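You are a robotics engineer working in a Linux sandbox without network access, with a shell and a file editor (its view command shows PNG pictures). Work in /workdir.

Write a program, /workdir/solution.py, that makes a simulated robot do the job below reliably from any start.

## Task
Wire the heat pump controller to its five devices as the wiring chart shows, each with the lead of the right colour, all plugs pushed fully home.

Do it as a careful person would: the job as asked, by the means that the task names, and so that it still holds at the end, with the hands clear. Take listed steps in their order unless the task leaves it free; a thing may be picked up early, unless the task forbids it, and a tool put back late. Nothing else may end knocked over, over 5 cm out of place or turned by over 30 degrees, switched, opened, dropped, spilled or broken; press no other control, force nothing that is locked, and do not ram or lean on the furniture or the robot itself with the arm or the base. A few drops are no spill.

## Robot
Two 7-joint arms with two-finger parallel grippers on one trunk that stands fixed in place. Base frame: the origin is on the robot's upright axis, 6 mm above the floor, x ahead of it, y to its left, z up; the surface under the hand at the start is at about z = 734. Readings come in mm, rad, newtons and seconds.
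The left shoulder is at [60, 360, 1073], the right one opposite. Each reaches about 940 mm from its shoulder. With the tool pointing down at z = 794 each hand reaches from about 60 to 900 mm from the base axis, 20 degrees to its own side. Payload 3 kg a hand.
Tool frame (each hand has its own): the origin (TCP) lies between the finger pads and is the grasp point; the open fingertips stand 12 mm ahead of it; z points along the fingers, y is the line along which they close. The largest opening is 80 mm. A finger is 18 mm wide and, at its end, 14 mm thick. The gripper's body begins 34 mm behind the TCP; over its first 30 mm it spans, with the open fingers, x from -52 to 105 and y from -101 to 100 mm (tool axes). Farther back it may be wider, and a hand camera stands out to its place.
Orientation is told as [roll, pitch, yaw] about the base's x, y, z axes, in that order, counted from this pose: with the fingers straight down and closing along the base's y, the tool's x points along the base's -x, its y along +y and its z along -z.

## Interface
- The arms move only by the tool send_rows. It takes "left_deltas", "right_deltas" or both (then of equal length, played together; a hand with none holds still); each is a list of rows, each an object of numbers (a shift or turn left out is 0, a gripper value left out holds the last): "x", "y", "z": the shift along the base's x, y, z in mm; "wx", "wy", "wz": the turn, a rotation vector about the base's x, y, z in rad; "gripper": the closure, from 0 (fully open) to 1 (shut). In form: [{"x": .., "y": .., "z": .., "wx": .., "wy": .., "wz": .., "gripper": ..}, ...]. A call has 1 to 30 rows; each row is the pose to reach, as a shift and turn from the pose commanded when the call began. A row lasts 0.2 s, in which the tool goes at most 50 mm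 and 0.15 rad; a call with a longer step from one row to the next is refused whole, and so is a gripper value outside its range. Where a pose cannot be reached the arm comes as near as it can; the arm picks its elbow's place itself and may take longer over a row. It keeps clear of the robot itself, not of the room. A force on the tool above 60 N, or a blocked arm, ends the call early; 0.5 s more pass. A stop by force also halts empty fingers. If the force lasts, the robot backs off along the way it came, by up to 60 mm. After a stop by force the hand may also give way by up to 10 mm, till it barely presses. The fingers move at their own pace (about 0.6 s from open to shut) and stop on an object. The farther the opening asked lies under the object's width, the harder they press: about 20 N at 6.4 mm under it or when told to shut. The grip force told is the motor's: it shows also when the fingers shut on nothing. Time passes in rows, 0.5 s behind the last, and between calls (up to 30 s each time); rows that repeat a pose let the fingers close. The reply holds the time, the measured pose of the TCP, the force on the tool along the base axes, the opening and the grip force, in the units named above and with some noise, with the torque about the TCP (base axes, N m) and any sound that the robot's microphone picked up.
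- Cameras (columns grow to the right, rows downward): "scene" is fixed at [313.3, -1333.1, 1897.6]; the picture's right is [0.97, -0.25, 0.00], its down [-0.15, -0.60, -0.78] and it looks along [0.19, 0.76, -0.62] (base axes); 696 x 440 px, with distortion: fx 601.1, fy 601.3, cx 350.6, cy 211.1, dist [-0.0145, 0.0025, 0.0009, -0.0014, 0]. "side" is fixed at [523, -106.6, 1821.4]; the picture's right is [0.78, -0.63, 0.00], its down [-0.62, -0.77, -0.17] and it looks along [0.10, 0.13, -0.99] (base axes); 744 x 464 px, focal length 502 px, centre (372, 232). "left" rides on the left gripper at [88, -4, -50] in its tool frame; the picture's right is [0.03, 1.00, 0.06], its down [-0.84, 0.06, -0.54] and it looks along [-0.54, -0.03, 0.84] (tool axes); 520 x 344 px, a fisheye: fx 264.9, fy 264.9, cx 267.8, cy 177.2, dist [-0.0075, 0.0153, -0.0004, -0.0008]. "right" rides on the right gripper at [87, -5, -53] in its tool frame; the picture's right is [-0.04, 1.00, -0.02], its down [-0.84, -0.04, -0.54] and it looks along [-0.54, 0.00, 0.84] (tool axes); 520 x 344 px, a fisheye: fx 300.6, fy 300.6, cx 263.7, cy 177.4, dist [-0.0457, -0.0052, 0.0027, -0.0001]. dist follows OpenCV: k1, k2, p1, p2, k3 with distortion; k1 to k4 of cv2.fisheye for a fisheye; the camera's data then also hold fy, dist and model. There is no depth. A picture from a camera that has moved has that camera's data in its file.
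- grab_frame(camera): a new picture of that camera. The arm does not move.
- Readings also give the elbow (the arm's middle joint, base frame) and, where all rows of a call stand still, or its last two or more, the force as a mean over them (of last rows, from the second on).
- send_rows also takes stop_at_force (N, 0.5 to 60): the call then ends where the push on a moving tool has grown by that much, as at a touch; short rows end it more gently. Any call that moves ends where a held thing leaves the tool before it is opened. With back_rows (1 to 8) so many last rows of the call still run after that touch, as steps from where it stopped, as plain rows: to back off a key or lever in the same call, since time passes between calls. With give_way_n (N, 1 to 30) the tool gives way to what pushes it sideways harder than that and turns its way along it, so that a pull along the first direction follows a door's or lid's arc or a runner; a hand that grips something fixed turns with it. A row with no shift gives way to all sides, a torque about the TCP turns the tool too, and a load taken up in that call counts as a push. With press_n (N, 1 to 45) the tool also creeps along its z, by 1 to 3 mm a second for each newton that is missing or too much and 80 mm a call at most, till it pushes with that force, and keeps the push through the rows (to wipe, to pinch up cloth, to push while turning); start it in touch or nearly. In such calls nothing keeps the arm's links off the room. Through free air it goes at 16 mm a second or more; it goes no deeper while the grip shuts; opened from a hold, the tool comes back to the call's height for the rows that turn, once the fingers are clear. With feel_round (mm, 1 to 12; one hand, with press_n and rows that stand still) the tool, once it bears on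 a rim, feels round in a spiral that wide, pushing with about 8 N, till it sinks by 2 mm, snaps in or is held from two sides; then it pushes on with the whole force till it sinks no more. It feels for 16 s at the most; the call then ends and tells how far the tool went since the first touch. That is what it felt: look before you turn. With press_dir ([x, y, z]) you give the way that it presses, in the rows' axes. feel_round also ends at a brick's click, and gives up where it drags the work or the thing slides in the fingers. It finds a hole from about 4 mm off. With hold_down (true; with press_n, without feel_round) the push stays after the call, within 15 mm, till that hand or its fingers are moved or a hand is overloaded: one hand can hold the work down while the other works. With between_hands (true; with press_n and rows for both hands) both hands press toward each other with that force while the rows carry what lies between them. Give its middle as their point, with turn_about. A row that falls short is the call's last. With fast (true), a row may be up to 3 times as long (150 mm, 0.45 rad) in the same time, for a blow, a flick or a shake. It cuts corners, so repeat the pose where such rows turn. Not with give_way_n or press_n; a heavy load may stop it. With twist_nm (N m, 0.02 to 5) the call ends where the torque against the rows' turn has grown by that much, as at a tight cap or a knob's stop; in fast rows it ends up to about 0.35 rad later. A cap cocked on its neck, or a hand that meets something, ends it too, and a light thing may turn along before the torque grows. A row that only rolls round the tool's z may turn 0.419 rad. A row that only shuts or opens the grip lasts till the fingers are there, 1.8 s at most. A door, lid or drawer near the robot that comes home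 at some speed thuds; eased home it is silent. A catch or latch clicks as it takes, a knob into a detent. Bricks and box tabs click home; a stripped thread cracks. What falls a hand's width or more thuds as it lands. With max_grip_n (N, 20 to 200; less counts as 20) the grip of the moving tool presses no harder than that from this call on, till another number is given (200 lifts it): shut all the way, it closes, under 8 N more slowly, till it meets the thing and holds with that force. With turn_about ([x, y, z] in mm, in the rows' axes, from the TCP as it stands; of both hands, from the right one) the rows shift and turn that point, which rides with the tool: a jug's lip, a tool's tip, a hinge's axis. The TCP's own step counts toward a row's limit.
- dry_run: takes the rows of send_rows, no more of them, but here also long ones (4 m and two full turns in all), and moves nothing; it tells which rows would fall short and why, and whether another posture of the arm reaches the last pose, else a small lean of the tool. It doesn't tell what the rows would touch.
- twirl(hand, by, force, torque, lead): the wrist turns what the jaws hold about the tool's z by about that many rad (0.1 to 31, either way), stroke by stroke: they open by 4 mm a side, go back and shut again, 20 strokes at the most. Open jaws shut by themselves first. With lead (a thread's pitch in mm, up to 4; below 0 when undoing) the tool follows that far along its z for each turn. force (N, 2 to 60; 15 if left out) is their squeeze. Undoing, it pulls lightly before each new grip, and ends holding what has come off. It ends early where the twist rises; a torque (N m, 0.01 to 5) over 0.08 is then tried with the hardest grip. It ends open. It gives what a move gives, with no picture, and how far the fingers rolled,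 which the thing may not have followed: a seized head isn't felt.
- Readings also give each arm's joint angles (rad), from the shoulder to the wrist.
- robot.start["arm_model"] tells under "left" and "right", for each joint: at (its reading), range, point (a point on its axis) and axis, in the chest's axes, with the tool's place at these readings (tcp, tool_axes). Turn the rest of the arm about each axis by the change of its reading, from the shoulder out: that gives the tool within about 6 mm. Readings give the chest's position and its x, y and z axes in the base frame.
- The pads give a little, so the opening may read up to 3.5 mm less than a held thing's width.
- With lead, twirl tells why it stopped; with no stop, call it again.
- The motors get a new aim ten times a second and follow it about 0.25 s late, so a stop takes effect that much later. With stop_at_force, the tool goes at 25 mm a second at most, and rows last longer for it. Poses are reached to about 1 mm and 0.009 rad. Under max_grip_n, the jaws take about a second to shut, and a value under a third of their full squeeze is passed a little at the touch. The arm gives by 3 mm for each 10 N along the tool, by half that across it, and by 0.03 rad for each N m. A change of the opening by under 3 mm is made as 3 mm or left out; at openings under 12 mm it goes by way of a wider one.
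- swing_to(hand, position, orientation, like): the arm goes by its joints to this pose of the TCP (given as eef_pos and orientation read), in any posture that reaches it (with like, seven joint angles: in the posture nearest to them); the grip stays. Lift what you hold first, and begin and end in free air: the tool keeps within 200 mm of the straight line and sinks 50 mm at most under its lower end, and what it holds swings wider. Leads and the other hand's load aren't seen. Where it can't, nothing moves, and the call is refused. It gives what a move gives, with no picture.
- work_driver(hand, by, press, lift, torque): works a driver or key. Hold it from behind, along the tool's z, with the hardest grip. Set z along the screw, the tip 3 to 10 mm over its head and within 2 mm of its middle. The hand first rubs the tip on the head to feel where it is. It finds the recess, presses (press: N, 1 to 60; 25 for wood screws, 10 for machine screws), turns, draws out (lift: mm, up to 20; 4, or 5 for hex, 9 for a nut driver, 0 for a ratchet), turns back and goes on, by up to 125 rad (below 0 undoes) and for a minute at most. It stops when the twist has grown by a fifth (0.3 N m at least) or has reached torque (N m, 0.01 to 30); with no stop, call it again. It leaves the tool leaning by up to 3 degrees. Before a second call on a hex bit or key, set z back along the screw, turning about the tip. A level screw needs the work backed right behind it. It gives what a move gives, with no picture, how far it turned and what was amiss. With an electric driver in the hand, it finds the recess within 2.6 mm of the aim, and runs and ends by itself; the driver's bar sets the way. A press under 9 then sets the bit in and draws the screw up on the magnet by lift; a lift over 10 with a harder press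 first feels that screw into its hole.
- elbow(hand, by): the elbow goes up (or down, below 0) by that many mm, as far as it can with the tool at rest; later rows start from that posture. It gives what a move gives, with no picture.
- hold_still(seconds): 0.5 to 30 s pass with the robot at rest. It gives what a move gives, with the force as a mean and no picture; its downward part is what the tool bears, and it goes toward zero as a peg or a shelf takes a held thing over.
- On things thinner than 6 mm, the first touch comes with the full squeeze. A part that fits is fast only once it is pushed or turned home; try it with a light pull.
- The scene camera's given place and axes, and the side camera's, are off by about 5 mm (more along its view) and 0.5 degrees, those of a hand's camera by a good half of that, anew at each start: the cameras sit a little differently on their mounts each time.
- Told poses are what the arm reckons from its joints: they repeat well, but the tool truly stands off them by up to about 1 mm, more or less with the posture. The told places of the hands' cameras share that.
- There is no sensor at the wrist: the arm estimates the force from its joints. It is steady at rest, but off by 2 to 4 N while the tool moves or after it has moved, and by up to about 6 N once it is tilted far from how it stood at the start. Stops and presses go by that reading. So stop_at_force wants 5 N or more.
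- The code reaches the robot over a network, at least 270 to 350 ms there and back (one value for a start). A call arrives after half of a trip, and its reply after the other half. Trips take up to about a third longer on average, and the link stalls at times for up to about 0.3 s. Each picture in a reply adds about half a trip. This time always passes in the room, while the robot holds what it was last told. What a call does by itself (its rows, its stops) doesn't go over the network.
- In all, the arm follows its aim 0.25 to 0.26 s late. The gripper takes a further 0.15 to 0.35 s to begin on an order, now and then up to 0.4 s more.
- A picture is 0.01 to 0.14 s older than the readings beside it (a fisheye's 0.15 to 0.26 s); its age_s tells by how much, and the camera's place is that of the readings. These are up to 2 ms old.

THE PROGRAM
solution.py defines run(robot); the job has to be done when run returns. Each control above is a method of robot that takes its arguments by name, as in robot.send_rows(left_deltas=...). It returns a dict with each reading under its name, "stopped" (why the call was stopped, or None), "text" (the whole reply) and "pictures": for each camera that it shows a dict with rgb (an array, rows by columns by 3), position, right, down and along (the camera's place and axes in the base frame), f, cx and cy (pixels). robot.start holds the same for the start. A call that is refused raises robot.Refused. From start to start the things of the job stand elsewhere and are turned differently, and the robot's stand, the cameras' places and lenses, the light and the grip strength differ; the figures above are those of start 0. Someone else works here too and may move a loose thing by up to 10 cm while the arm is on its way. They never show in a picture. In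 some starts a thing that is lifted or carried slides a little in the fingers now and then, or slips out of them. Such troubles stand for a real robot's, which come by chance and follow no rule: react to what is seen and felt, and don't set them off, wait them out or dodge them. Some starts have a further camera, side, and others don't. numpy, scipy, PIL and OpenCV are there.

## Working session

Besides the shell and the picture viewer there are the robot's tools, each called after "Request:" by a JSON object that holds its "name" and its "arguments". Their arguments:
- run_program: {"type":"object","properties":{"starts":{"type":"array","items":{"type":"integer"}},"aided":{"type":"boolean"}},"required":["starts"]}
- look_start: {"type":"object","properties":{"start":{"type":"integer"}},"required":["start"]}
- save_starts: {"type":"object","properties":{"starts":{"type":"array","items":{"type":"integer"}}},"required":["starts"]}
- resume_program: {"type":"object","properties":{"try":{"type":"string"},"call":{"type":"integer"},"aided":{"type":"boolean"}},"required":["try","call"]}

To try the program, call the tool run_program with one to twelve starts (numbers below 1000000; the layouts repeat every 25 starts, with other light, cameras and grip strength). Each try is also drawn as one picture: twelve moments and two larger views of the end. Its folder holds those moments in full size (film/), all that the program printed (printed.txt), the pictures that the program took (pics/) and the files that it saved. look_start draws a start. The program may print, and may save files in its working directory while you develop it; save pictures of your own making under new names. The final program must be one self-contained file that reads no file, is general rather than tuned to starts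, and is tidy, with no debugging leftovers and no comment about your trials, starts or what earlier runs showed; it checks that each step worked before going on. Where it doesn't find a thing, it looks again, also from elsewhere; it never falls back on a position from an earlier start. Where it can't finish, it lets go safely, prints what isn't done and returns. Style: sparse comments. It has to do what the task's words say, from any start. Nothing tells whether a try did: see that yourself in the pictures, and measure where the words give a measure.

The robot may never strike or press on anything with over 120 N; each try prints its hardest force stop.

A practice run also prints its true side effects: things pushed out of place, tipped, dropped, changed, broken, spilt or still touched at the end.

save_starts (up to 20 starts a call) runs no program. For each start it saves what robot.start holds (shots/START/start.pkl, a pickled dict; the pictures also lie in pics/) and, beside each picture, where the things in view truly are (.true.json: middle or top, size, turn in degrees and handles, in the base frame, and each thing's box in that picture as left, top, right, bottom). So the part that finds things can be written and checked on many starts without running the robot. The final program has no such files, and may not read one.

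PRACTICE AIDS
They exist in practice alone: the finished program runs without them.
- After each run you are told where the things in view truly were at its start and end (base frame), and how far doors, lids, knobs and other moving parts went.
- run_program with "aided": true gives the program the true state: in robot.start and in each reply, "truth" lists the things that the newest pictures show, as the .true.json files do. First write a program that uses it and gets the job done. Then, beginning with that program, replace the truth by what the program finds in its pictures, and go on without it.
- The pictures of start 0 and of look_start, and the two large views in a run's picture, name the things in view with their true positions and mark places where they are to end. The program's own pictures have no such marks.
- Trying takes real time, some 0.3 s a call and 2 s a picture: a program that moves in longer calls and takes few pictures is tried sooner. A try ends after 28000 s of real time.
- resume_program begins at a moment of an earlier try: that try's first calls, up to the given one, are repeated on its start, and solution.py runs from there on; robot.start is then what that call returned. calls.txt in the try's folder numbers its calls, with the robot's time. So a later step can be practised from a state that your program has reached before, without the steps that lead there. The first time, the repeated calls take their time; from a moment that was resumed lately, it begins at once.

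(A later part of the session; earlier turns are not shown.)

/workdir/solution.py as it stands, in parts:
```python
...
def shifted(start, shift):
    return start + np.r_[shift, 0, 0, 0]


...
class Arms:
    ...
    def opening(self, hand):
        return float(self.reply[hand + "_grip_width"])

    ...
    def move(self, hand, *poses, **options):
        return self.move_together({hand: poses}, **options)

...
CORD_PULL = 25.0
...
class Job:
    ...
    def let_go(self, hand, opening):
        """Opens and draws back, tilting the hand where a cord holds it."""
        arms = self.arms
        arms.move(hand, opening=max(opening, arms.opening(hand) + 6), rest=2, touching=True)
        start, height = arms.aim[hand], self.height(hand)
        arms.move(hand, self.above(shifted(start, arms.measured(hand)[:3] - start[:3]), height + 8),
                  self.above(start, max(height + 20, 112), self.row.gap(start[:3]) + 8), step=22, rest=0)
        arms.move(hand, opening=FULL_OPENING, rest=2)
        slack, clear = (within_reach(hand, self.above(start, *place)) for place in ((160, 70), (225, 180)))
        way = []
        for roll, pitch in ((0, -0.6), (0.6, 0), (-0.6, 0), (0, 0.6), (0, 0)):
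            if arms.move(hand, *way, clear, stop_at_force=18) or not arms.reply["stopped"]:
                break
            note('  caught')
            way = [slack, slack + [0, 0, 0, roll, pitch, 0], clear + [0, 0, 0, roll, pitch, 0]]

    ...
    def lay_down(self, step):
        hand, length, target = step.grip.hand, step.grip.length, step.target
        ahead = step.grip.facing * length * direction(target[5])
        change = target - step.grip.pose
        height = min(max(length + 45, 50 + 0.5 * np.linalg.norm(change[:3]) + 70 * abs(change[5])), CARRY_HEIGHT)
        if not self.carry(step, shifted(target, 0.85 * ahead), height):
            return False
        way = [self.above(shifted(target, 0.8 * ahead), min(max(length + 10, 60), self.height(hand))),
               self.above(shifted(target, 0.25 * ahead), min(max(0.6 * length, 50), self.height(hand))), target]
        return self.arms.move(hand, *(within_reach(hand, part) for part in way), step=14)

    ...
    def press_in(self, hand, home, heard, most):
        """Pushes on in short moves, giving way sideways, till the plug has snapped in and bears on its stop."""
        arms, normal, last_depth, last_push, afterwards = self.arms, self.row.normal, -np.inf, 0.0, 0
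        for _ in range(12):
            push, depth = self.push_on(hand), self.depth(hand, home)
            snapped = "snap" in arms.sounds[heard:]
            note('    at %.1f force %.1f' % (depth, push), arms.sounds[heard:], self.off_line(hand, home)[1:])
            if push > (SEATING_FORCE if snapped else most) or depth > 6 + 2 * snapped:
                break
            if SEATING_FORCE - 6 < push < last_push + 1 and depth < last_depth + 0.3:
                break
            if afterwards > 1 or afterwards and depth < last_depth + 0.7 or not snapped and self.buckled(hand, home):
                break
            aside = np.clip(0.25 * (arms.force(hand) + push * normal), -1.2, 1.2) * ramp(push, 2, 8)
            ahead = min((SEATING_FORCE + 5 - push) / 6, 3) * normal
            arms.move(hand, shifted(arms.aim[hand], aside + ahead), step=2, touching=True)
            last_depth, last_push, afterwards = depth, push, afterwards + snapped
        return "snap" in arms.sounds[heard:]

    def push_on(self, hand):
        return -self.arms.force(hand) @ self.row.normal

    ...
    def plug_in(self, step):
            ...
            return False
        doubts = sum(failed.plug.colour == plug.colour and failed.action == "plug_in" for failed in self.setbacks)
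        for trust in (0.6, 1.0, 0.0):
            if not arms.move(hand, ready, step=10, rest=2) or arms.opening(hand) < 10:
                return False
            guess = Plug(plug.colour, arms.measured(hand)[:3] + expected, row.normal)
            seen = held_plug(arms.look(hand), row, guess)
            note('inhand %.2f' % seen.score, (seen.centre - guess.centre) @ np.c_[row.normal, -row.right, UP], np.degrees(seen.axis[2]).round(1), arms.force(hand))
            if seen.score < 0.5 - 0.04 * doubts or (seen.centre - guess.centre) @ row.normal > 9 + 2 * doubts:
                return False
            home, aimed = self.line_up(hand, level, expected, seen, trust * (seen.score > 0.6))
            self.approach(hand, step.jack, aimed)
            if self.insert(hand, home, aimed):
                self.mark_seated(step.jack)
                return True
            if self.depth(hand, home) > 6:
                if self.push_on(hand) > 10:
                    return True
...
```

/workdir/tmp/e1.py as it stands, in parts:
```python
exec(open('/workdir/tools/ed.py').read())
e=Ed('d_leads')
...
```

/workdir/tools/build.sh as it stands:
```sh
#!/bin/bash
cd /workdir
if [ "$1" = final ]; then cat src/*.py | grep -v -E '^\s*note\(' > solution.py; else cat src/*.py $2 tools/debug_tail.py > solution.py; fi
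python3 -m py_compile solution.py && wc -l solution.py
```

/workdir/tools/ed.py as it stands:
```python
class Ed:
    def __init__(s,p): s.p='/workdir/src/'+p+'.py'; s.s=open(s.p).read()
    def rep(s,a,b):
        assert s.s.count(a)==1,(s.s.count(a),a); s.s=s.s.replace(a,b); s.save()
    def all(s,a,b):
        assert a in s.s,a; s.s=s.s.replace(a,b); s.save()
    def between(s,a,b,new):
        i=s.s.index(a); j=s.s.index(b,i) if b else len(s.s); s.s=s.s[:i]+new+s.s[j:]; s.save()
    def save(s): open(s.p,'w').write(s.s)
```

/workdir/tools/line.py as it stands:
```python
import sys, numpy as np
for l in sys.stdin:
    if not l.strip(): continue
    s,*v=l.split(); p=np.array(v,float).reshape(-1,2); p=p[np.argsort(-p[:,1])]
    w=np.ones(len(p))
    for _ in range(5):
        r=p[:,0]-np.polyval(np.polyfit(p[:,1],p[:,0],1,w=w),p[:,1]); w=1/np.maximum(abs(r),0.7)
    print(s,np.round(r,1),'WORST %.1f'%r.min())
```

Request:
{"name": "run_program", "arguments": {"starts": [172,173,174,175,176,177,178,179,180,181,182,183]}}

```text
start 172: the program ran to its end; ended at 1235 s after 487 calls; force stops 0; side effects: none; picture: runs/036_start172/film.png
truly, at the start (base frame, mm): green lead middle [717.0, 367.0, 739.0]; green plug middle [608.0, 277.0, 742.0], turned 129.0 degrees; green plug middle [605.0, 330.0, 743.0], turned 92.0 degrees; red lead middle [698.0, 173.0, 740.0]; red plug middle [695.0, 121.0, 742.0], turned 143.0 degrees; red plug middle [715.0, 23.0, 742.0], turned 167.0 degrees; yellow lead middle [505.0, 54.0, 721.0]; yellow plug middle [560.0, -92.0, 743.0], turned -152.0 degrees; yellow plug middle [608.0, 4.0, 742.0], turned -132.0 degrees; blue lead middle [683.0, -199.0, 738.0]; blue plug middle [719.0, -52.0, 742.0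], turned -3.0 degrees; blue plug middle [753.0, -114.0, 742.0], turned -9.0 degrees; white lead middle [600.0, -304.0, 738.0]; white plug middle [514.0, -205.0, 742.0], turned 19.0 degrees; white plug middle [602.0, -156.0, 742.0], turned -3.0 degrees; poe oil bottle middle [951.0, -300.0, 845.0], turned 78.0 degrees
truly, at the end (base frame, mm): green lead middle [675.0, -68.0, 763.0]; green plug middle [733.0, -241.0, 778.0], turned 41.0 degrees; green plug middle [757.0, 81.0, 777.0], turned -94.0 degrees; red lead middle [648.0, 209.0, 751.0]; red plug middle [768.0, 238.0, 778.0], turned -94.0 degrees; red plug middle [760.0, 128.0, 778.0], turned -94.0 degrees; yellow lead middle [634.0, -161.0, 759.0]; yellow plug middle [727.0, -330.0, 778.0], turned -95.0 degrees; yellow plug middle [750.0, -14.0, 778.0], turned -94.0 degrees; blue lead middle [691.0, 190.0, 774.0]; blue plug middle [753.0, 33.0, 778.0], turned -94.0 degrees; blue plug middle [776.0, 348.0, 778.0], turned 85.0 degrees; white lead middle [683.0, -28.0, 766.0]; white plug middle [739.0, -156.0, 778.0], turned -95.0 degrees; white plug middle [746.0, -61.0, 778.0], turned -94.0 degrees; leak-finder spray middle [848.0, -478.0, 829.0], turned -66.0 degrees

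start 173: the program ran to its end; ended at 1365 s after 606 calls; force stops 0; side effects: none; picture: runs/036_start173/film.png
truly, at the start (base frame, mm): green lead middle [523.0, 304.0, 741.0]; green plug middle [560.0, 172.0, 748.0], turned -131.0 degrees; green plug middle [630.0, 214.0, 749.0], turned -154.0 degrees; red lead middle [640.0, 161.0, 745.0]; red plug middle [684.0, 34.0, 749.0], turned -150.0 degrees; red plug middle [727.0, 53.0, 749.0], turned -147.0 degrees; yellow lead middle [669.0, 116.0, 745.0]; yellow plug middle [585.0, 9.0, 748.0], turned 152.0 degrees; yellow plug middle [623.0, -12.0, 748.0], turned 151.0 degrees; blue lead middle [701.0, -239.0, 744.0]; blue plug middle [659.0, -117.0, 748.0], turned 1.0 degrees; blue plug middle [683.0, -101.0, 748.0], turned 9.0 degrees; white lead middle [583.0, -365.0, 744.0]; white plug middle [562.0, -228.0, 748.0], turned 16.0 degrees; white plug middle [603.0, -236.0, 748.0], turned 6.0 degrees
truly, at the end (base frame, mm): green lead middle [659.0, -100.0, 761.0]; green plug middle [762.0, -257.0, 785.0], turned -91.0 degrees; green plug middle [755.0, 66.0, 784.0], turned -89.0 degrees; red lead middle [641.0, 137.0, 759.0]; red plug middle [752.0, 222.0, 785.0], turned -88.0 degrees; red plug middle [754.0, 115.0, 785.0], turned -89.0 degrees; yellow lead middle [655.0, -187.0, 764.0]; yellow plug middle [757.0, -31.0, 785.0], turned 93.0 degrees; yellow plug middle [764.0, -347.0, 784.0], turned 44.0 degrees; blue lead middle [672.0, 167.0, 776.0]; blue plug middle [756.0, 17.0, 785.0], turned -88.0 degrees; blue plug middle [749.0, 332.0, 785.0], turned -88.0 degrees; white lead middle [637.0, -133.0, 758.0]; white plug middle [760.0, -172.0, 784.0], turned -89.0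 degrees; white plug middle [758.0, -79.0, 785.0], turned -89.0 degrees

start 174: the program ran to its end; ended at 1704 s after 737 calls; force stops 7, the hardest at 69 N; side effects: none; picture: runs/036_start174/film.png
truly, at the start (base frame, mm): green lead middle [553.0, 388.0, 744.0]; green plug middle [567.0, 249.0, 748.0], turned -164.0 degrees; green plug middle [590.0, 265.0, 748.0], turned -173.0 degrees; red lead middle [682.0, 209.0, 744.0]; red plug middle [686.0, 92.0, 748.0], turned -151.0 degrees; red plug middle [731.0, 69.0, 748.0], turned -173.0 degrees; yellow lead middle [524.0, 164.0, 743.0]; yellow plug middle [622.0, 98.0, 748.0], turned -150.0 degrees; yellow plug middle [610.0, 56.0, 748.0], turned -129.0 degrees; blue lead middle [690.0, -225.0, 744.0]; blue plug middle [643.0, -99.0, 748.0], turned -2.0 degrees; blue plug middle [762.0, -91.0, 748.0], turned -25.0 degrees; white lead middle [617.0, -257.0, 744.0]; white plug middle [574.0, -118.0, 748.0], turned 13.0 degrees; white plug middle [596.0, -142.0, 748.0], turned 31.0 degrees; hard-drawn tube middle [939.0, -221.0, 801.0], turned -17.0 degrees
truly, at the end (base frame, mm): green lead middle [657.0, -51.0, 766.0]; green plug middle [764.0, -206.0, 783.0], turned -87.0 degrees; green plug middle [747.0, 115.0, 783.0], turned -86.0 degrees; red lead middle [620.0, 213.0, 758.0]; red plug middle [739.0, 273.0, 783.0], turned -87.0 degrees; red plug middle [744.0, 163.0, 783.0], turned -88.0 degrees; yellow lead middle [679.0, -106.0, 772.0]; yellow plug middle [768.0, -295.0, 783.0], turned -89.0 degrees; yellow plug middle [752.0, 22.0, 783.0], turned -88.0 degrees; blue lead middle [656.0, 193.0, 767.0]; blue plug middle [733.0, 383.0, 784.0], turned -86.0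 degrees; blue plug middle [749.0, 68.0, 783.0], turned 118.0 degrees; white lead middle [634.0, -81.0, 759.0]; white plug middle [754.0, -25.0, 783.0], turned 94.0 degrees; white plug middle [759.0, -121.0, 783.0], turned 93.0 degrees

start 175: the program ran to its end; ended at 924 s after 392 calls; force stops 0; side effects: none; picture: runs/036_start175/film.png
truly, at the start (base frame, mm): green lead middle [530.0, 242.0, 736.0]; green plug middle [583.0, 105.0, 741.0], turned -138.0 degrees; green plug middle [579.0, 143.0, 741.0], turned 174.0 degrees; red lead middle [662.0, 197.0, 737.0]; red plug middle [709.0, 59.0, 741.0], turned -146.0 degrees; red plug middle [758.0, 111.0, 741.0], turned -136.0 degrees; yellow lead middle [642.0, -10.0, 737.0]; yellow plug middle [578.0, -124.0, 741.0], turned 155.0 degrees; yellow plug middle [627.0, -152.0, 741.0], turned 161.0 degrees; blue lead middle [716.0, -284.0, 738.0]; blue plug middle [777.0, -150.0, 741.0], turned -16.0 degrees; blue plug middle [797.0, -197.0, 741.0], turned -26.0 degrees; white lead middle [681.0, -370.0, 737.0]; white plug middle [605.0, -264.0, 741.0], turned 8.0 degrees; white plug middle [701.0, -220.0, 742.0], turned 2.0 degrees; spray can middle [926.0, 325.0, 834.0], turned 134.0 degrees
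truly, at the end (base frame, mm): green lead middle [700.0, -123.0, 763.0]; green plug middle [770.0, 46.0, 777.0], turned -83.0 degrees; green plug middle [804.0, -275.0, 776.0], turned -84.0 degrees; red lead middle [639.0, 130.0, 752.0]; red plug middle [753.0, 202.0, 777.0], turned -84.0 degrees; red plug middle [765.0, 94.0, 777.0], turned -84.0 degrees; yellow lead middle [695.0, -220.0, 756.0]; yellow plug middle [814.0, -364.0, 777.0], turned -85.0 degrees; yellow plug middle [780.0, -49.0, 778.0], turned -84.0 degrees; blue lead middle [691.0, 153.0, 767.0]; blue plug middle [742.0, 312.0, 778.0], turned -84.0 degrees; blue plug middle [775.0, -1.0, 777.0], turned -85.0 degrees; white lead middle [668.0, -178.0, 756.0]; white plug middle [785.0, -97.0, 777.0], turned -84.0 degrees; white plug middle [795.0, -190.0, 778.0], turned -84.0 degrees

start 176: the program ran to its end; ended at 1020 s after 431 calls; force stops 2, the hardest at 72 N; side effects: none; picture: runs/036_start176/film.png
truly, at the start (base frame, mm): green lead middle [541.0, 406.0, 744.0]; green plug middle [551.0, 269.0, 748.0], turned -164.0 degrees; green plug middle [563.0, 277.0, 748.0], turned -164.0 degrees; red lead middle [630.0, 222.0, 744.0]; red plug middle [630.0, 86.0, 748.0], turned -170.0 degrees; red plug middle [674.0, 93.0, 748.0], turned -170.0 degrees; yellow lead middle [567.0, 70.0, 744.0]; yellow plug middle [540.0, -61.0, 748.0], turned -176.0 degrees; yellow plug middle [602.0, -66.0, 748.0], turned -165.0 degrees; blue lead middle [686.0, -136.0, 744.0]; blue plug middle [649.0, -5.0, 748.0], turned 7.0 degrees; blue plug middle [693.0, 0.0, 748.0], turned 7.0 degrees; white lead middle [592.0, -280.0, 744.0]; white plug middle [587.0, -128.0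, 748.0], turned 4.0 degrees; white plug middle [613.0, -179.0, 748.0], turned 32.0 degrees; gas torch middle [1012.0, -186.0, 845.0], turned -69.0 degrees
truly, at the end (base frame, mm): green lead middle [663.0, -33.0, 780.0]; green plug middle [757.0, -183.0, 785.0], turned 94.0 degrees; green plug middle [735.0, 140.0, 785.0], turned 95.0 degrees; red lead middle [607.0, 237.0, 760.0]; red plug middle [731.0, 189.0, 785.0], turned -87.0 degrees; red plug middle [724.0, 296.0, 785.0], turned -85.0 degrees; yellow lead middle [649.0, -123.0, 764.0]; yellow plug middle [763.0, -273.0, 785.0], turned -87.0 degrees; yellow plug middle [741.0, 43.0, 785.0], turned -85.0 degrees; blue lead middle [629.0, 244.0, 768.0]; blue plug middle [738.0, 92.0, 785.0], turned -87.0 degrees; blue plug middle [716.0, 405.0, 785.0], turned -85.0 degrees; white lead middle [617.0, -49.0, 761.0]; white plug middle [745.0, -6.0, 785.0], turned -86.0 degrees; white plug middle [751.0, -98.0, 785.0], turned -86.0 degrees

start 177: the program ran to its end; ended at 1063 s after 435 calls; force stops 0; side effects: none; picture: runs/036_start177/film.png
truly, at the start (base frame, mm): green lead middle [652.0, 210.0, 746.0]; green plug middle [585.0, 92.0, 750.0], turned 159.0 degrees; green plug middle [653.0, 71.0, 750.0], turned -179.0 degrees; red lead middle [669.0, -1.0, 746.0]; red plug middle [664.0, -135.0, 750.0], turned 169.0 degrees; red plug middle [734.0, -122.0, 750.0], turned -151.0 degrees; yellow lead middle [613.0, -56.0, 746.0]; yellow plug middle [597.0, -187.0, 750.0], turned -179.0 degrees; yellow plug middle [614.0, -180.0, 750.0], turned 171.0 degrees; blue lead middle [712.0, -341.0, 746.0]; blue plug middle [687.0, -226.0, 750.0], turned -14.0 degrees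; blue plug middle [710.0, -196.0, 750.0], turned 20.0 degrees; white lead middle [600.0, -512.0, 746.0]; white plug middle [544.0, -384.0, 750.0], turned 15.0 degrees; white plug middle [620.0, -376.0, 750.0], turned 10.0 degrees
truly, at the end (base frame, mm): green lead middle [670.0, -259.0, 766.0]; green plug middle [756.0, -428.0, 785.0], turned -96.0 degrees; green plug middle [787.0, -108.0, 785.0], turned -95.0 degrees; red lead middle [676.0, 2.0, 760.0]; red plug middle [802.0, 49.0, 786.0], turned -95.0 degrees; red plug middle [791.0, -62.0, 785.0], turned -96.0 degrees; yellow lead middle [683.0, -341.0, 773.0]; yellow plug middle [778.0, -201.0, 785.0], turned 85.0 degrees; yellow plug middle [747.0, -518.0, 785.0], turned -96.0 degrees; blue lead middle [710.0, 11.0, 768.0]; blue plug middle [782.0, -154.0, 785.0], turned -96.0 degrees; blue plug middle [813.0, 159.0, 785.0], turned -95.0 degrees; white lead middle [645.0, -286.0, 763.0]; white plug middle [764.0, -344.0, 785.0], turned -96.0 degrees; white plug middle [773.0, -247.0, 786.0], turned -95.0 degrees

start 178: the program ran to its end; ended at 1244 s after 531 calls; force stops 1, the hardest at 66 N; side effects: none; picture: runs/036_start178/film.png
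truly, at the start (base frame, mm): green lead middle [601.0, 308.0, 735.0]; green plug middle [622.0, 171.0, 740.0], turned -151.0 degrees; green plug middle [696.0, 206.0, 740.0], turned -135.0 degrees; red lead middle [755.0, 166.0, 735.0]; red plug middle [710.0, 54.0, 740.0], turned -171.0 degrees; red plug middle [736.0, 22.0, 740.0], turned 164.0 degrees; yellow lead middle [668.0, -78.0, 739.0]; yellow plug middle [690.0, -185.0, 740.0], turned 165.0 degrees; yellow plug middle [732.0, -196.0, 740.0], turned 165.0 degrees; blue lead middle [642.0, -164.0, 736.0]; blue plug middle [668.0, -30.0, 740.0], turned -20.0 degrees; blue plug middle [709.0, -45.0, 740.0], turned -20.0 degrees; white lead middle [579.0, -290.0, 735.0]; white plug middle [585.0, -154.0, 740.0], turned -12.0 degrees; white plug middle [629.0, -163.0, 740.0], turned -12.0 degrees; leak-finder spray middle [877.0, -450.0, 826.0], turned -115.0 degrees
truly, at the end (base frame, mm): green lead middle [691.0, -95.0, 780.0]; green plug middle [777.0, 67.0, 776.0], turned 91.0 degrees; green plug middle [743.0, -255.0, 776.0], turned -95.0 degrees; red lead middle [671.0, 180.0, 749.0]; red plug middle [782.0, 116.0, 776.0], turned -96.0 degrees; red plug middle [792.0, 222.0, 776.0], turned -94.0 degrees; yellow lead middle [651.0, -184.0, 756.0]; yellow plug middle [734.0, -344.0, 777.0], turned -96.0 degrees; yellow plug middle [767.0, -30.0, 776.0], turned -96.0 degrees; blue lead middle [701.0, 187.0, 757.0]; blue plug middle [772.0, 19.0, 777.0], turned -97.0 degrees; blue plug middle [804.0, 332.0, 777.0], turned -95.0 degrees; white lead middle [627.0, -113.0, 748.0]; white plug middle [762.0, -79.0, 776.0], turned -96.0 degrees; white plug middle [752.0, -170.0, 777.0], turned -96.0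 degrees

start 179: the program ran to its end; ended at 1452 s after 616 calls; force stops 0; side effects: none; picture: runs/036_start179/film.png
truly, at the start (base frame, mm): green lead middle [576.0, 329.0, 746.0]; green plug middle [583.0, 187.0, 750.0], turned -165.0 degrees; green plug middle [607.0, 211.0, 750.0], turned 172.0 degrees; red lead middle [753.0, 136.0, 746.0]; red plug middle [712.0, 45.0, 750.0], turned -179.0 degrees; red plug middle [745.0, -11.0, 751.0], turned 112.0 degrees; yellow lead middle [641.0, -4.0, 747.0]; yellow plug middle [583.0, -98.0, 751.0], turned 108.0 degrees; yellow plug middle [665.0, -141.0, 750.0], turned -169.0 degrees; blue lead middle [724.0, -270.0, 746.0]; blue plug middle [686.0, -151.0, 750.0], turned 1.0 degrees; blue plug middle [735.0, -125.0, 750.0], turned 8.0 degrees; white lead middle [612.0, -374.0, 749.0]; white plug middle [607.0, -286.0, 750.0], turned 46.0 degrees; white plug middle [649.0, -237.0, 751.0], turned -23.0 degrees
truly, at the end (base frame, mm): green lead middle [690.0, -109.0, 766.0]; green plug middle [782.0, 47.0, 786.0], turned -88.0 degrees; green plug middle [788.0, -274.0, 785.0], turned -90.0 degrees; red lead middle [720.0, 203.0, 778.0]; red plug middle [779.0, 206.0, 786.0], turned 91.0 degrees; red plug middle [781.0, 94.0, 786.0], turned -89.0 degrees; yellow lead middle [713.0, -212.0, 767.0]; yellow plug middle [790.0, -363.0, 786.0], turned -91.0 degrees; yellow plug middle [784.0, -46.0, 786.0], turned 91.0 degrees; blue lead middle [742.0, 150.0, 777.0]; blue plug middle [777.0, 316.0, 786.0], turned -73.0 degrees; blue plug middle [783.0, 1.0, 785.0], turned -89.0 degrees; white lead middle [710.0, -76.0, 769.0]; white plug middle [787.0, -189.0, 786.0],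 turned -90.0 degrees; white plug middle [785.0, -92.0, 786.0], turned -89.0 degrees

start 180: the program ran to its end; ended at 1293 s after 530 calls; force stops 0; side effects: none; picture: runs/036_start180/film.png
truly, at the start (base frame, mm): green lead middle [681.0, 318.0, 743.0]; green plug middle [626.0, 221.0, 748.0], turned 176.0 degrees; green plug middle [572.0, 227.0, 748.0], turned 143.0 degrees; red lead middle [700.0, 125.0, 743.0]; red plug middle [707.0, -23.0, 748.0], turned 154.0 degrees; red plug middle [703.0, 33.0, 748.0], turned 146.0 degrees; yellow lead middle [580.0, 41.0, 743.0]; yellow plug middle [576.0, -96.0, 748.0], turned 178.0 degrees; yellow plug middle [636.0, -84.0, 748.0], turned -160.0 degrees; blue lead middle [753.0, -220.0, 743.0]; blue plug middle [705.0, -119.0, 748.0], turned 20.0 degrees; blue plug middle [719.0, -71.0, 748.0], turned 31.0 degrees; white lead middle [718.0, -400.0, 743.0]; white plug middle [639.0, -290.0, 748.0], turned 61.0 degrees; white plug middle [690.0, -273.0, 748.0], turned 6.0 degrees
truly, at the end (base frame, mm): green lead middle [684.0, -113.0, 765.0]; green plug middle [788.0, -264.0, 785.0], turned -84.0 degrees; green plug middle [774.0, 61.0, 785.0], turned -87.0 degrees; red lead middle [653.0, 147.0, 760.0]; red plug middle [767.0, 217.0, 785.0], turned 93.0 degrees; red plug middle [772.0, 111.0, 784.0], turned -88.0 degrees; yellow lead middle [681.0, -200.0, 761.0]; yellow plug middle [792.0, -352.0, 784.0], turned -89.0 degrees; yellow plug middle [778.0, -37.0, 784.0], turned -87.0 degrees; blue lead middle [692.0, 155.0, 774.0]; blue plug middle [776.0, 13.0, 785.0], turned -89.0 degrees; blue plug middle [762.0, 326.0, 784.0], turned -84.0 degrees; white lead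 middle [665.0, -149.0, 756.0]; white plug middle [784.0, -178.0, 784.0], turned -87.0 degrees; white plug middle [781.0, -86.0, 785.0], turned -86.0 degrees

start 181: the program ran to its end; ended at 1181 s after 481 calls; force stops 0; side effects: none; picture: runs/036_start181/film.png
truly, at the start (base frame, mm): green lead middle [659.0, 252.0, 746.0]; green plug middle [548.0, 187.0, 750.0], turned 131.0 degrees; green plug middle [589.0, 122.0, 750.0], turned 134.0 degrees; red lead middle [719.0, 113.0, 746.0]; red plug middle [654.0, -8.0, 750.0], turned 159.0 degrees; red plug middle [718.0, -25.0, 750.0], turned 173.0 degrees; yellow lead middle [559.0, 25.0, 746.0]; yellow plug middle [605.0, -103.0, 750.0], turned -151.0 degrees; yellow plug middle [643.0, -82.0, 750.0], turned -151.0 degrees; blue lead middle [705.0, -298.0, 746.0]; blue plug middle [743.0, -163.0, 750.0], turned -30.0 degrees; blue plug middle [761.0, -185.0, 750.0], turned -35.0 degrees; white lead middle [693.0, -344.0, 747.0]; white plug middle [573.0, -306.0, 750.0], turned 35.0 degrees; white plug middle [624.0, -201.0, 750.0], turned 47.0 degrees; spray can middle [951.0, 253.0, 843.0], turned 67.0 degrees
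truly, at the end (base frame, mm): green lead middle [684.0, -204.0, 769.0]; green plug middle [759.0, -32.0, 786.0], turned -87.0 degrees; green plug middle [764.0, -355.0, 787.0], turned -89.0 degrees; red lead middle [635.0, 69.0, 760.0]; red plug middle [757.0, 125.0, 786.0], turned -89.0 degrees; red plug middle [758.0, 17.0, 787.0], turned -90.0 degrees; yellow lead middle [662.0, -292.0, 768.0]; yellow plug middle [766.0, -444.0, 786.0], turned 90.0 degrees; yellow plug middle [761.0, -128.0, 787.0], turned -88.0 degrees; blue lead middle [669.0, 72.0, 778.0]; blue plug middle [760.0, -80.0, 786.0], turned -89.0 degrees; blue plug middle [755.0, 235.0, 787.0], turned -89.0 degrees; white lead middle [639.0, -228.0, 759.0]; white plug middle [763.0, -270.0, 786.0], turned -89.0 degrees; white plug middle [762.0, -176.0, 786.0], turned -89.0 degrees

start 182: the program ran to its end; ended at 1231 s after 481 calls; force stops 0; side effects: none; picture: runs/036_start182/film.png
truly, at the start (base frame, mm): green lead middle [657.0, 322.0, 733.0]; green plug middle [585.0, 219.0, 737.0], turned 165.0 degrees; green plug middle [627.0, 183.0, 737.0], turned -174.0 degrees; red lead middle [724.0, 203.0, 733.0]; red plug middle [636.0, 78.0, 737.0], turned 149.0 degrees; red plug middle [744.0, 80.0, 737.0], turned 135.0 degrees; yellow lead middle [563.0, 39.0, 732.0]; yellow plug middle [567.0, -98.0, 737.0], turned -168.0 degrees; yellow plug middle [637.0, -78.0, 737.0], turned -141.0 degrees; blue lead middle [733.0, -144.0, 733.0]; blue plug middle [681.0, -21.0, 737.0], turned 26.0 degrees; blue plug middle [736.0, -7.0, 737.0], turned 25.0 degrees; white lead middle [539.0, -407.0, 731.0]; white plug middle [543.0, -259.0, 737.0], turned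 -19.0 degrees; white plug middle [600.0, -300.0, 737.0], turned 6.0 degrees
truly, at the end (base frame, mm): green lead middle [683.0, -132.0, 771.0]; green plug middle [776.0, 29.0, 774.0], turned -93.0 degrees; green plug middle [759.0, -294.0, 774.0], turned -93.0 degrees; red lead middle [659.0, 132.0, 748.0]; red plug middle [784.0, 185.0, 774.0], turned -92.0 degrees; red plug middle [778.0, 79.0, 774.0], turned -95.0 degrees; yellow lead middle [662.0, -218.0, 757.0]; yellow plug middle [771.0, -68.0, 774.0], turned 88.0 degrees; yellow plug middle [754.0, -384.0, 774.0], turned -93.0 degrees; blue lead middle [679.0, 145.0, 753.0]; blue plug middle [790.0, 294.0, 774.0], turned -91.0 degrees; blue plug middle [773.0, -19.0, 774.0], turned -94.0 degrees; white lead middle [647.0, -168.0, 747.0]; white plug middle [763.0, -209.0, 774.0], turned -93.0 degrees; white plug middle [768.0, -117.0, 774.0], turned -93.0 degrees

start 183: the program ran to its end; ended at 1552 s after 633 calls; force stops 1, the hardest at 73 N; side effects: none; picture: runs/036_start183/film.png
truly, at the start (base frame, mm): green lead middle [663.0, 386.0, 746.0]; green plug middle [599.0, 275.0, 750.0], turned 161.0 degrees; green plug middle [609.0, 259.0, 750.0], turned 147.0 degrees; red lead middle [782.0, 160.0, 777.0]; red plug middle [705.0, 64.0, 750.0], turned 144.0 degrees; red plug middle [740.0, 38.0, 750.0], turned 144.0 degrees; yellow lead middle [669.0, 149.0, 746.0]; yellow plug middle [625.0, 18.0, 750.0], turned 161.0 degrees; yellow plug middle [647.0, 20.0, 750.0], turned 164.0 degrees; blue lead middle [721.0, -214.0, 747.0]; blue plug middle [691.0, -105.0, 750.0], turned -28.0 degrees; blue plug middle [739.0, -63.0, 750.0], turned 7.0 degrees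; white lead middle [658.0, -227.0, 746.0]; white plug middle [608.0, -89.0, 750.0], turned 9.0 degrees; white plug middle [632.0, -114.0, 750.0], turned 32.0 degrees
truly, at the end (base frame, mm): green lead middle [680.0, -112.0, 763.0]; green plug middle [777.0, -273.0, 786.0], turned -92.0 degrees; green plug middle [784.0, 49.0, 785.0], turned -90.0 degrees; red lead middle [660.0, 133.0, 766.0]; red plug middle [785.0, 96.0, 786.0], turned -89.0 degrees; red plug middle [787.0, 207.0, 785.0], turned -91.0 degrees; yellow lead middle [702.0, -187.0, 775.0]; yellow plug middle [775.0, -363.0, 786.0], turned -91.0 degrees; yellow plug middle [782.0, -45.0, 785.0], turned 90.0 degrees; blue lead middle [690.0, 156.0, 773.0]; blue plug middle [783.0, 2.0, 785.0], turned -92.0 degrees; blue plug middle [789.0, 316.0, 786.0], turned -90.0 degrees; white lead middle [658.0, -138.0, 758.0]; white plug middle [779.0, -188.0, 785.0], turned -91.0 degrees; white plug middle [781.0, -93.0, 785.0], turned -91.0 degrees
```

```bash
cd /workdir && python3 tools/line.py <<'E' | awk '{print $1,$NF}' | tr '\n' ';'
172 733 -241 757 81 768 238 760 128 727 -330 750 -14 753 33 776 348 739 -156 746 -61
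173 762 -257 755 66 752 222 754 115 757 -31 764 -347 756 17 749 332 760 -172 758 -79
174 764 -206 747 115 739 273 744 163 768 -295 752 22 733 383 749 68 754 -25 759 -121
175 770 46 804 -275 753 202 765 94 814 -364 780 -49 742 312 775 -1 785 -97 795 -190
176 757 -183 735 140 731 189 724 296 763 -273 741 43 738 92 716 405 745 -6 751 -98
177 756 -428 787 -108 802 49 791 -62 778 -201 747 -518 782 -154 813 159 764 -344 773 -247
178 777 67 743 -255 782 116 792 222 734 -344 767 -30 772 19 804 332 762 -79 752 -170
179 782 47 788 -274 779 206 781 94 790 -363 784 -46 777 316 783 1 787 -189 785 -92
180 788 -264 774 61 767 217 772 111 792 -352 778 -37 776 13 762 326 784 -178 781 -86
181 759 -32 764 -355 757 125 758 17 766 -444 761 -128 760 -80 755 235 763 -270 762 -176
182 776 29 759 -294 784 185 778 79 771 -68 754 -384 790 294 773 -19 763 -209 768 -117
183 777 -273 784 49 785 96 787 207 775 -363 782 -45 783 2 789 316 779 -188 781 -93
E
echo
tail -qn1 runs/036_*/out.txt | sort | uniq -c; for d in runs/036_*; do echo -n "${d: -3} F$(grep -c FAILED $d/out.txt) thud$(grep -c thud $d/out.txt) hop$(grep -c ' hop' $d/out.txt) draw$(grep -c draw_out $d/out.txt); "; done; echo
grep -h "stand-off" runs/036_*/out.txt | grep -o ': [-0-9.]*' | cut -c3- | sort -g | tail -4 | tr '\n' ' '; echo
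for s in 174 176 178 183; do echo == $s; grep -v "jackfit\|options" runs/036_start$s/out.txt | grep -B2 "stopped.*\(6[0-9]\|7[0-9]\)" | cut -c1-110 | head -24; done
```

```text
172 -0.4;173 -0.2;174 -0.4;175 -0.4;176 -0.3;177 -0.3;178 -0.8;179 -0.3;180 -0.4;181 -0.5;182 -0.4;183 -0.4;
     12 All ten plugs are home.
172 F0 thud0 hop1 draw0; 173 F2 thud0 hop1 draw1; 174 F2 thud0 hop0 draw0; 175 F0 thud0 hop0 draw0; 176 F2 thud0 hop0 draw0; 177 F0 thud0 hop0 draw0; 178 F4 thud1 hop0 draw0; 179 F1 thud1 hop1 draw0; 180 F1 thud0 hop0 draw0; 181 F0 thud0 hop0 draw0; 182 F0 thud0 hop0 draw0; 183 F1 thud1 hop1 draw0; 
0.6 0.6 0.6 2.0 
== 174
[280 60s]     at -1.0 force 18.0 [] [ 0.22 -1.87]
[281 60s]     at -1.0 force 32.8 [] [ 0.22 -1.87]
      [282] ['stopped in row 3 (right hand): the force on the tool passed its limit at 62 N (the readings are 
--
[283 60s]     at -1.0 force 14.5 [] [ 0.32 -1.67]
[284 60s]     at -1.0 force 16.0 [] [ 0.42 -1.87]
      [285] ['stopped in row 2 (right hand): the force on the tool passed its limit at 60 N (the readings are 
--
[286 60s]     at -1.0 force 11.9 [] [ 0.42 -1.77]
[287 60s]     at -1.1 force 25.6 [] [ 0.42 -1.87]
      [288] ['stopped in row 3 (right hand): the force on the tool passed its limit at 66 N (the readings are 
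--
[296 60s]     at -3.7 force 21.4 [] [ 0.24 -1.49]
[297 60s]     at -3.6 force 30.2 [] [ 0.23 -1.49]
      [298] ['stopped in row 3 (right hand): the force on the tool passed its limit at 60 N (the readings are 
--
[306 60s]     at -3.2 force 24.3 [] [ 0.41 -1.09]
[307 60s]     at -3.1 force 29.5 [] [ 0.41 -1.09]
      [308] ['stopped in row 3 (right hand): the force on the tool passed its limit at 69 N (the readings are 
--
[311 60s]     at -3.1 force 9.2 [] [ 0.21 -1.19]
[312 60s]     at -3.1 force 27.6 [] [ 0.21 -1.29]
      [313] ['stopped in row 3 (right hand): the force on the tool passed its limit at 62 N (the readings are 
--
== 176
[247 46s]     at -4.5 force 28.1 [] [-0.09  0.56]
[248 46s]     at -4.5 force 38.9 [] [-0.09  0.56]
      [249] ['stopped in row 3 (left hand): the force on the tool passed its limit at 72 N (the readings are f
--
[250 46s]     at -4.5 force 11.8 [] [-0.09  0.66]
[251 46s]     at -4.5 force 18.8 [] [-0.09  0.86]
      [252] ['stopped in row 2 (left hand): the force on the tool passed its limit at 71 N (the readings are f
== 178
[428 69s]   gripped 4.1
      [429] ['stopped in row 4 (left hand): the force on the tool changed by as much as was asked; the command
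      [431] ['stopped in row 7 (left hand): the force on the tool passed its limit at 66 N (the readings are f
== 183
[343 64s]     at -0.6 force 47.2 [] [-2.27  0.3 ]
[344 64s]     at -0.6 force 50.8 [] [-2.27  0.3 ]
      [345] ['stopped in row 6 (left hand): the force on the tool passed its limit at 73 N (the readings are f
```

```bash
cd /workdir && show(){ grep -v "jackfit\|options\|stand-off" runs/036_start$1/out.txt | awk -v a=$2 -v b=$3 '{n=$1; gsub(/[^0-9]/,"",n); if(n+0>=a&&n+0<=b) print}' | sed -E 's/ [0-9]+s\]/]/; s/ +/ /g; s/stopped in row.*(limit at [0-9]+ N|changed).*/STOP \1/' | cut -c1-125; }; show 174 266 322 | tr '\n' '|'; echo; echo; show 176 238 262 | tr '\n' '|'; echo; echo; show 178 423 438 | tr '\n' '|'; echo; echo; show 183 335 348 | tr '\n' '|'; echo; echo; grep "stand-off.*2.0\|draw_out" runs/036_start173/out.txt | cut -c1-200
```

```text
[269] inhand 0.65 [-18.22 -0. 0.57] 0.8 [-1.6 -1.7 -1.8]|[271] at -4.6 force 6.7 [] [ 0.31 -0.17]|[272] at -3.9 force 12.9 [] [ 0.57 -1.17]|[273] at -2.8 force 14.8 [] [ 0.41 -1.87]|[274] at -1.2 force 23.9 [] [ 0.23 -1.97]|[275] at -1.0 force 50.5 [] [ 0.32 -1.97]|[275] regrip|[278] at -1.1 force 0.8 [] [ 0.12 -1.87]|[279] at -1.1 force 9.0 [] [ 0.12 -1.87]|[280] at -1.0 force 18.0 [] [ 0.22 -1.87]|[281] at -1.0 force 32.8 [] [ 0.22 -1.87]| [282] ['STOP limit at 62 N|[282] at -1.0 force 6.6 [] [ 0.32 -1.77]|[283] at -1.0 force 14.5 [] [ 0.32 -1.67]|[284] at -1.0 force 16.0 [] [ 0.42 -1.87]| [285] ['STOP limit at 60 N|[285] at -1.0 force 2.7 [] [ 0.42 -1.77]|[286] at -1.0 force 11.9 [] [ 0.42 -1.77]|[287] at -1.1 force 25.6 [] [ 0.42 -1.87]| [288] ['STOP limit at 66 N|[288] at -1.1 force 1.9 [] [ 0.32 -1.87]|[289] at -1.0 force 18.1 [] [ 0.32 -1.87]|[292] inhand 0.62 [-18.57 0.08 0.51] -0.4 [-0.5 -1.8 1.3]|[294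] at -6.0 force 11.5 [] [ 0.66 -1.19]|[295] at -4.9 force 16.5 [] [ 0.2 -1.49]|[296] at -3.7 force 21.4 [] [ 0.24 -1.49]|[297] at -3.6 force 30.2 [] [ 0.23 -1.49]| [298] ['STOP limit at 60 N|[298] at -3.1 force 7.4 [] [ 0.31 -1.49]|[299] at -3.1 force 12.7 [] [ 0.21 -1.49]|[300] at -3.2 force 19.0 [] [ 0.21 -1.49]|[301] at -3.1 force 48.7 [] [ 0.21 -1.49]|[301] regrip|[304] at -3.3 force 5.2 [] [ 0.52 -1.19]|[305] at -3.2 force 16.4 [] [ 0.41 -1.19]|[306] at -3.2 force 24.3 [] [ 0.41 -1.09]|[307] at -3.1 force 29.5 [] [ 0.41 -1.09]| [308] ['STOP limit at 69 N|[308] at -3.1 force 8.0 [] [ 0.21 -1.19]|[309] at -3.1 force 14.7 [] [ 0.21 -1.19]|[310] at -3.2 force 17.1 [] [ 0.31 -1.29]|[311] at -3.1 force 9.2 [] [ 0.21 -1.19]|[312] at -3.1 force 27.6 [] [ 0.21 -1.29]| [313] ['STOP limit at 62 N|[313] at -3.1 force 6.7 [] [ 0.11 -1.19]|[314] at -3.1 force 19.3 [] [ 0.11 -1.19]|[315] at -3.1 force 33.6 [] [ 0.21 -1.19]| [316] ['STOP limit at 60 N|[318] inhand 0.63 [-18.1 0.35 0.17] -0.9 [-1.3 -1.1 0.9]|[320] at -2.8 force 1.6 [] [-0.22 -0.21]|[321] at -0.2 force 2.2 [] [0.55 0.19]|[322] at 2.2 force 1.3 [] [-0.18 0.19]|

[238] at -4.7 force 10.3 [] [-0.28 -0.14]|[239] at -4.6 force 20.9 [] [-0.29 -0.04]|[240] at -4.6 force 33.8 [] [-0.39 0.06]|[241] at -4.5 force 38.0 [] [-0.59 0.46]|[241] regrip|[244] at -4.7 force 1.7 [] [0.02 0.46]|[245] at -4.6 force 12.2 [] [0.02 0.46]|[246] at -4.6 force 21.5 [] [-0.08 0.56]|[247] at -4.5 force 28.1 [] [-0.09 0.56]|[248] at -4.5 force 38.9 [] [-0.09 0.56]| [249] ['STOP limit at 72 N|[249] at -4.5 force 3.5 [] [-0.09 0.66]|[250] at -4.5 force 11.8 [] [-0.09 0.66]|[251] at -4.5 force 18.8 [] [-0.09 0.86]| [252] ['STOP limit at 71 N|[252] at -5.0 force 7.2 [] [1.04 3.46]|[257] FAILED|

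[423] STEP 15 t=998 in 9 loose 1 green at gap 71 side 59 h 14 hd -0 rise -0.36 left lay_down L74 cost 2.9/5.4 open 25 lean 0.|[427] down [ 0.18 0.15 -0.23 0.01 0. 0.01] [1.1 0. 1.6] 25.4|[428] gripped 4.1| [429] ['STOP changed| [431] ['STOP limit at 66 N|[438] pads [0.1 0. ]|

[336] at -2.6 force -0.6 [] [-2.21 -0.4 ]|[337] at -2.6 force 7.7 [] [-2.21 -0.3 ]|[338] at -2.6 force 19.0 [] [-2.21 -0.2 ]|[339] at -2.5 force 26.3 [] [-2.3 -0.1]|[340] at -2.5 force 36.2 [] [-2.3 0. ]|[341] at -2.4 force 42.6 [] [-2.4 0.1]|[342] at -0.7 force 42.7 [] [-2.37 0.3 ]|[343] at -0.6 force 47.2 [] [-2.27 0.3 ]|[344] at -0.6 force 50.8 [] [-2.27 0.3 ]| [345] ['STOP limit at 73 N|

[549 104s]   stand-off {0: -0.2, 1: -0.4, 2: 0.0, 3: 2.0, 4: -0.2, 5: 0.4, 6: -0.8, 7: 0.0, 8: -0.4, 9: 0.2}
[549 104s] STEP 16 t=1243 in 10 loose 0 green at gap 23 side 48 h 44 hd 0 rise 0.00 left draw_out 3 cost 0.3/0.3 open 24 lean 0.18
```

```bash
cd /workdir
grep "jackfit green 3" runs/036_start173/out.txt | awk '{printf "%s ",$NF}'; tools/brief.sh 36 173 | grep -E '<|push|draw' | cut -c1-110
python3 - <<'E'
import glob,re
for f in sorted(glob.glob('/workdir/runs/0[123]*/out.txt')):
    if int(f.split('/')[3][:3])<14: continue
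    t=open(f).read().split('inhand ')[1:]
    for x in t:
        m=re.match(r'([\d.]+) \[ *(-?[\d.]+)',x)
        if m and float(m[2])<-4.5: print(f.split('/')[3],m[1],m[2],'snap' in x.split('STEP')[0],end=' | ')
E
```

```text
28.4 28.2 28.0 28.8 28.0 27.8 27.8 28.6 15.0 27.6 27.8 28.0 15.0 27.6 27.2 27.6 27.6 27.6 21.6 21.8 21.4 21.4 21.4 23.0 23.0 23.2 23.2 21.6 21.6 2 @94 2+8 r(89,22,8,-63) L plug 1 c0.8/0.8 o33 w13.2 <FAILED>
12 @445 8+2 y(142,35,9,110) L lay_ L62 c5.0/8.4 o25 w3.2 <stopped> <stopped> <FAILED>
16 @549 10+0 g(23,48,44,0) L draw 3 c0.3/0.3 o24 w13.2 <pop> n5 0.9:24
17 @579 10+0 g(22,48,44,0) L push 3 c0.1/0.1 o20 w5.0 n8 -4.1:50
014_start10 0.89 -4.57 False | 014_start11 0.82 -4.73 True | 014_start13 0.49 -5.31 False | 015_start49 0.54 -4.92 False | 018_start100 0.69 -5.19 True | 020_start108 0.76 -5.05 True | 020_start111 0.84 -10.45 True | 025_start134 0.89 -5.46 True | 026_start136 0.85 -5.6 True | 026_start136 0.81 -7.5 True | 030_start150 0.70 -11.24 True | 036_start174 0.65 -18.22 False | 036_start174 0.62 -18.57 False | 036_start174 0.63 -18.1 False | 036_start176 0.64 -6.67 True | 036_start176 0.66 -19.04 False | 036_start178 0.64 -4.59 True | 036_start179 0.54 -7.46 False | 036_start180 0.90 -9.25 True | 
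```

```bash
cd /workdir && python3 - <<'E'
exec(open('/workdir/tools/ed.py').read())
e=Ed('g_job')
e.rep('''            if seen.score < 0.5 - 0.04 * doubts or (seen.centre - guess.centre) @ row.normal > 9 + 2 * doubts:
''','''            slid = (seen.centre - guess.centre) @ row.normal
            if seen.score < 0.5 - 0.04 * doubts or not -13 < slid < 9 + 2 * doubts:
''')
e.rep('''            last_depth, last_push, afterwards = depth, push, afterwards + snapped
''','''            if arms.reply["stopped"]:
                break
            last_depth, last_push, afterwards = depth, push, afterwards + snapped
''')
e.rep('''        arms = self.arms
        arms.move(hand, opening=max(opening, arms.opening(hand) + 6), rest=2, touching=True)
''','''        arms = self.arms
        if self.push_on(hand) > 40:
            arms.move(hand, shifted(arms.aim[hand], -3 * self.row.normal), touching=True)
        arms.move(hand, opening=max(opening, arms.opening(hand) + 6), rest=2, touching=True)
''')
e.rep("for part in way), step=14)","for part in way), step=14, stop_at_force=CORD_PULL)")
E
rm -rf tmp/src_037; cp -r src tmp/src_037; tools/build.sh final; awk 'length>120' solution.py; tools/build.sh debug
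```

```text
1715 solution.py
1771 solution.py
```

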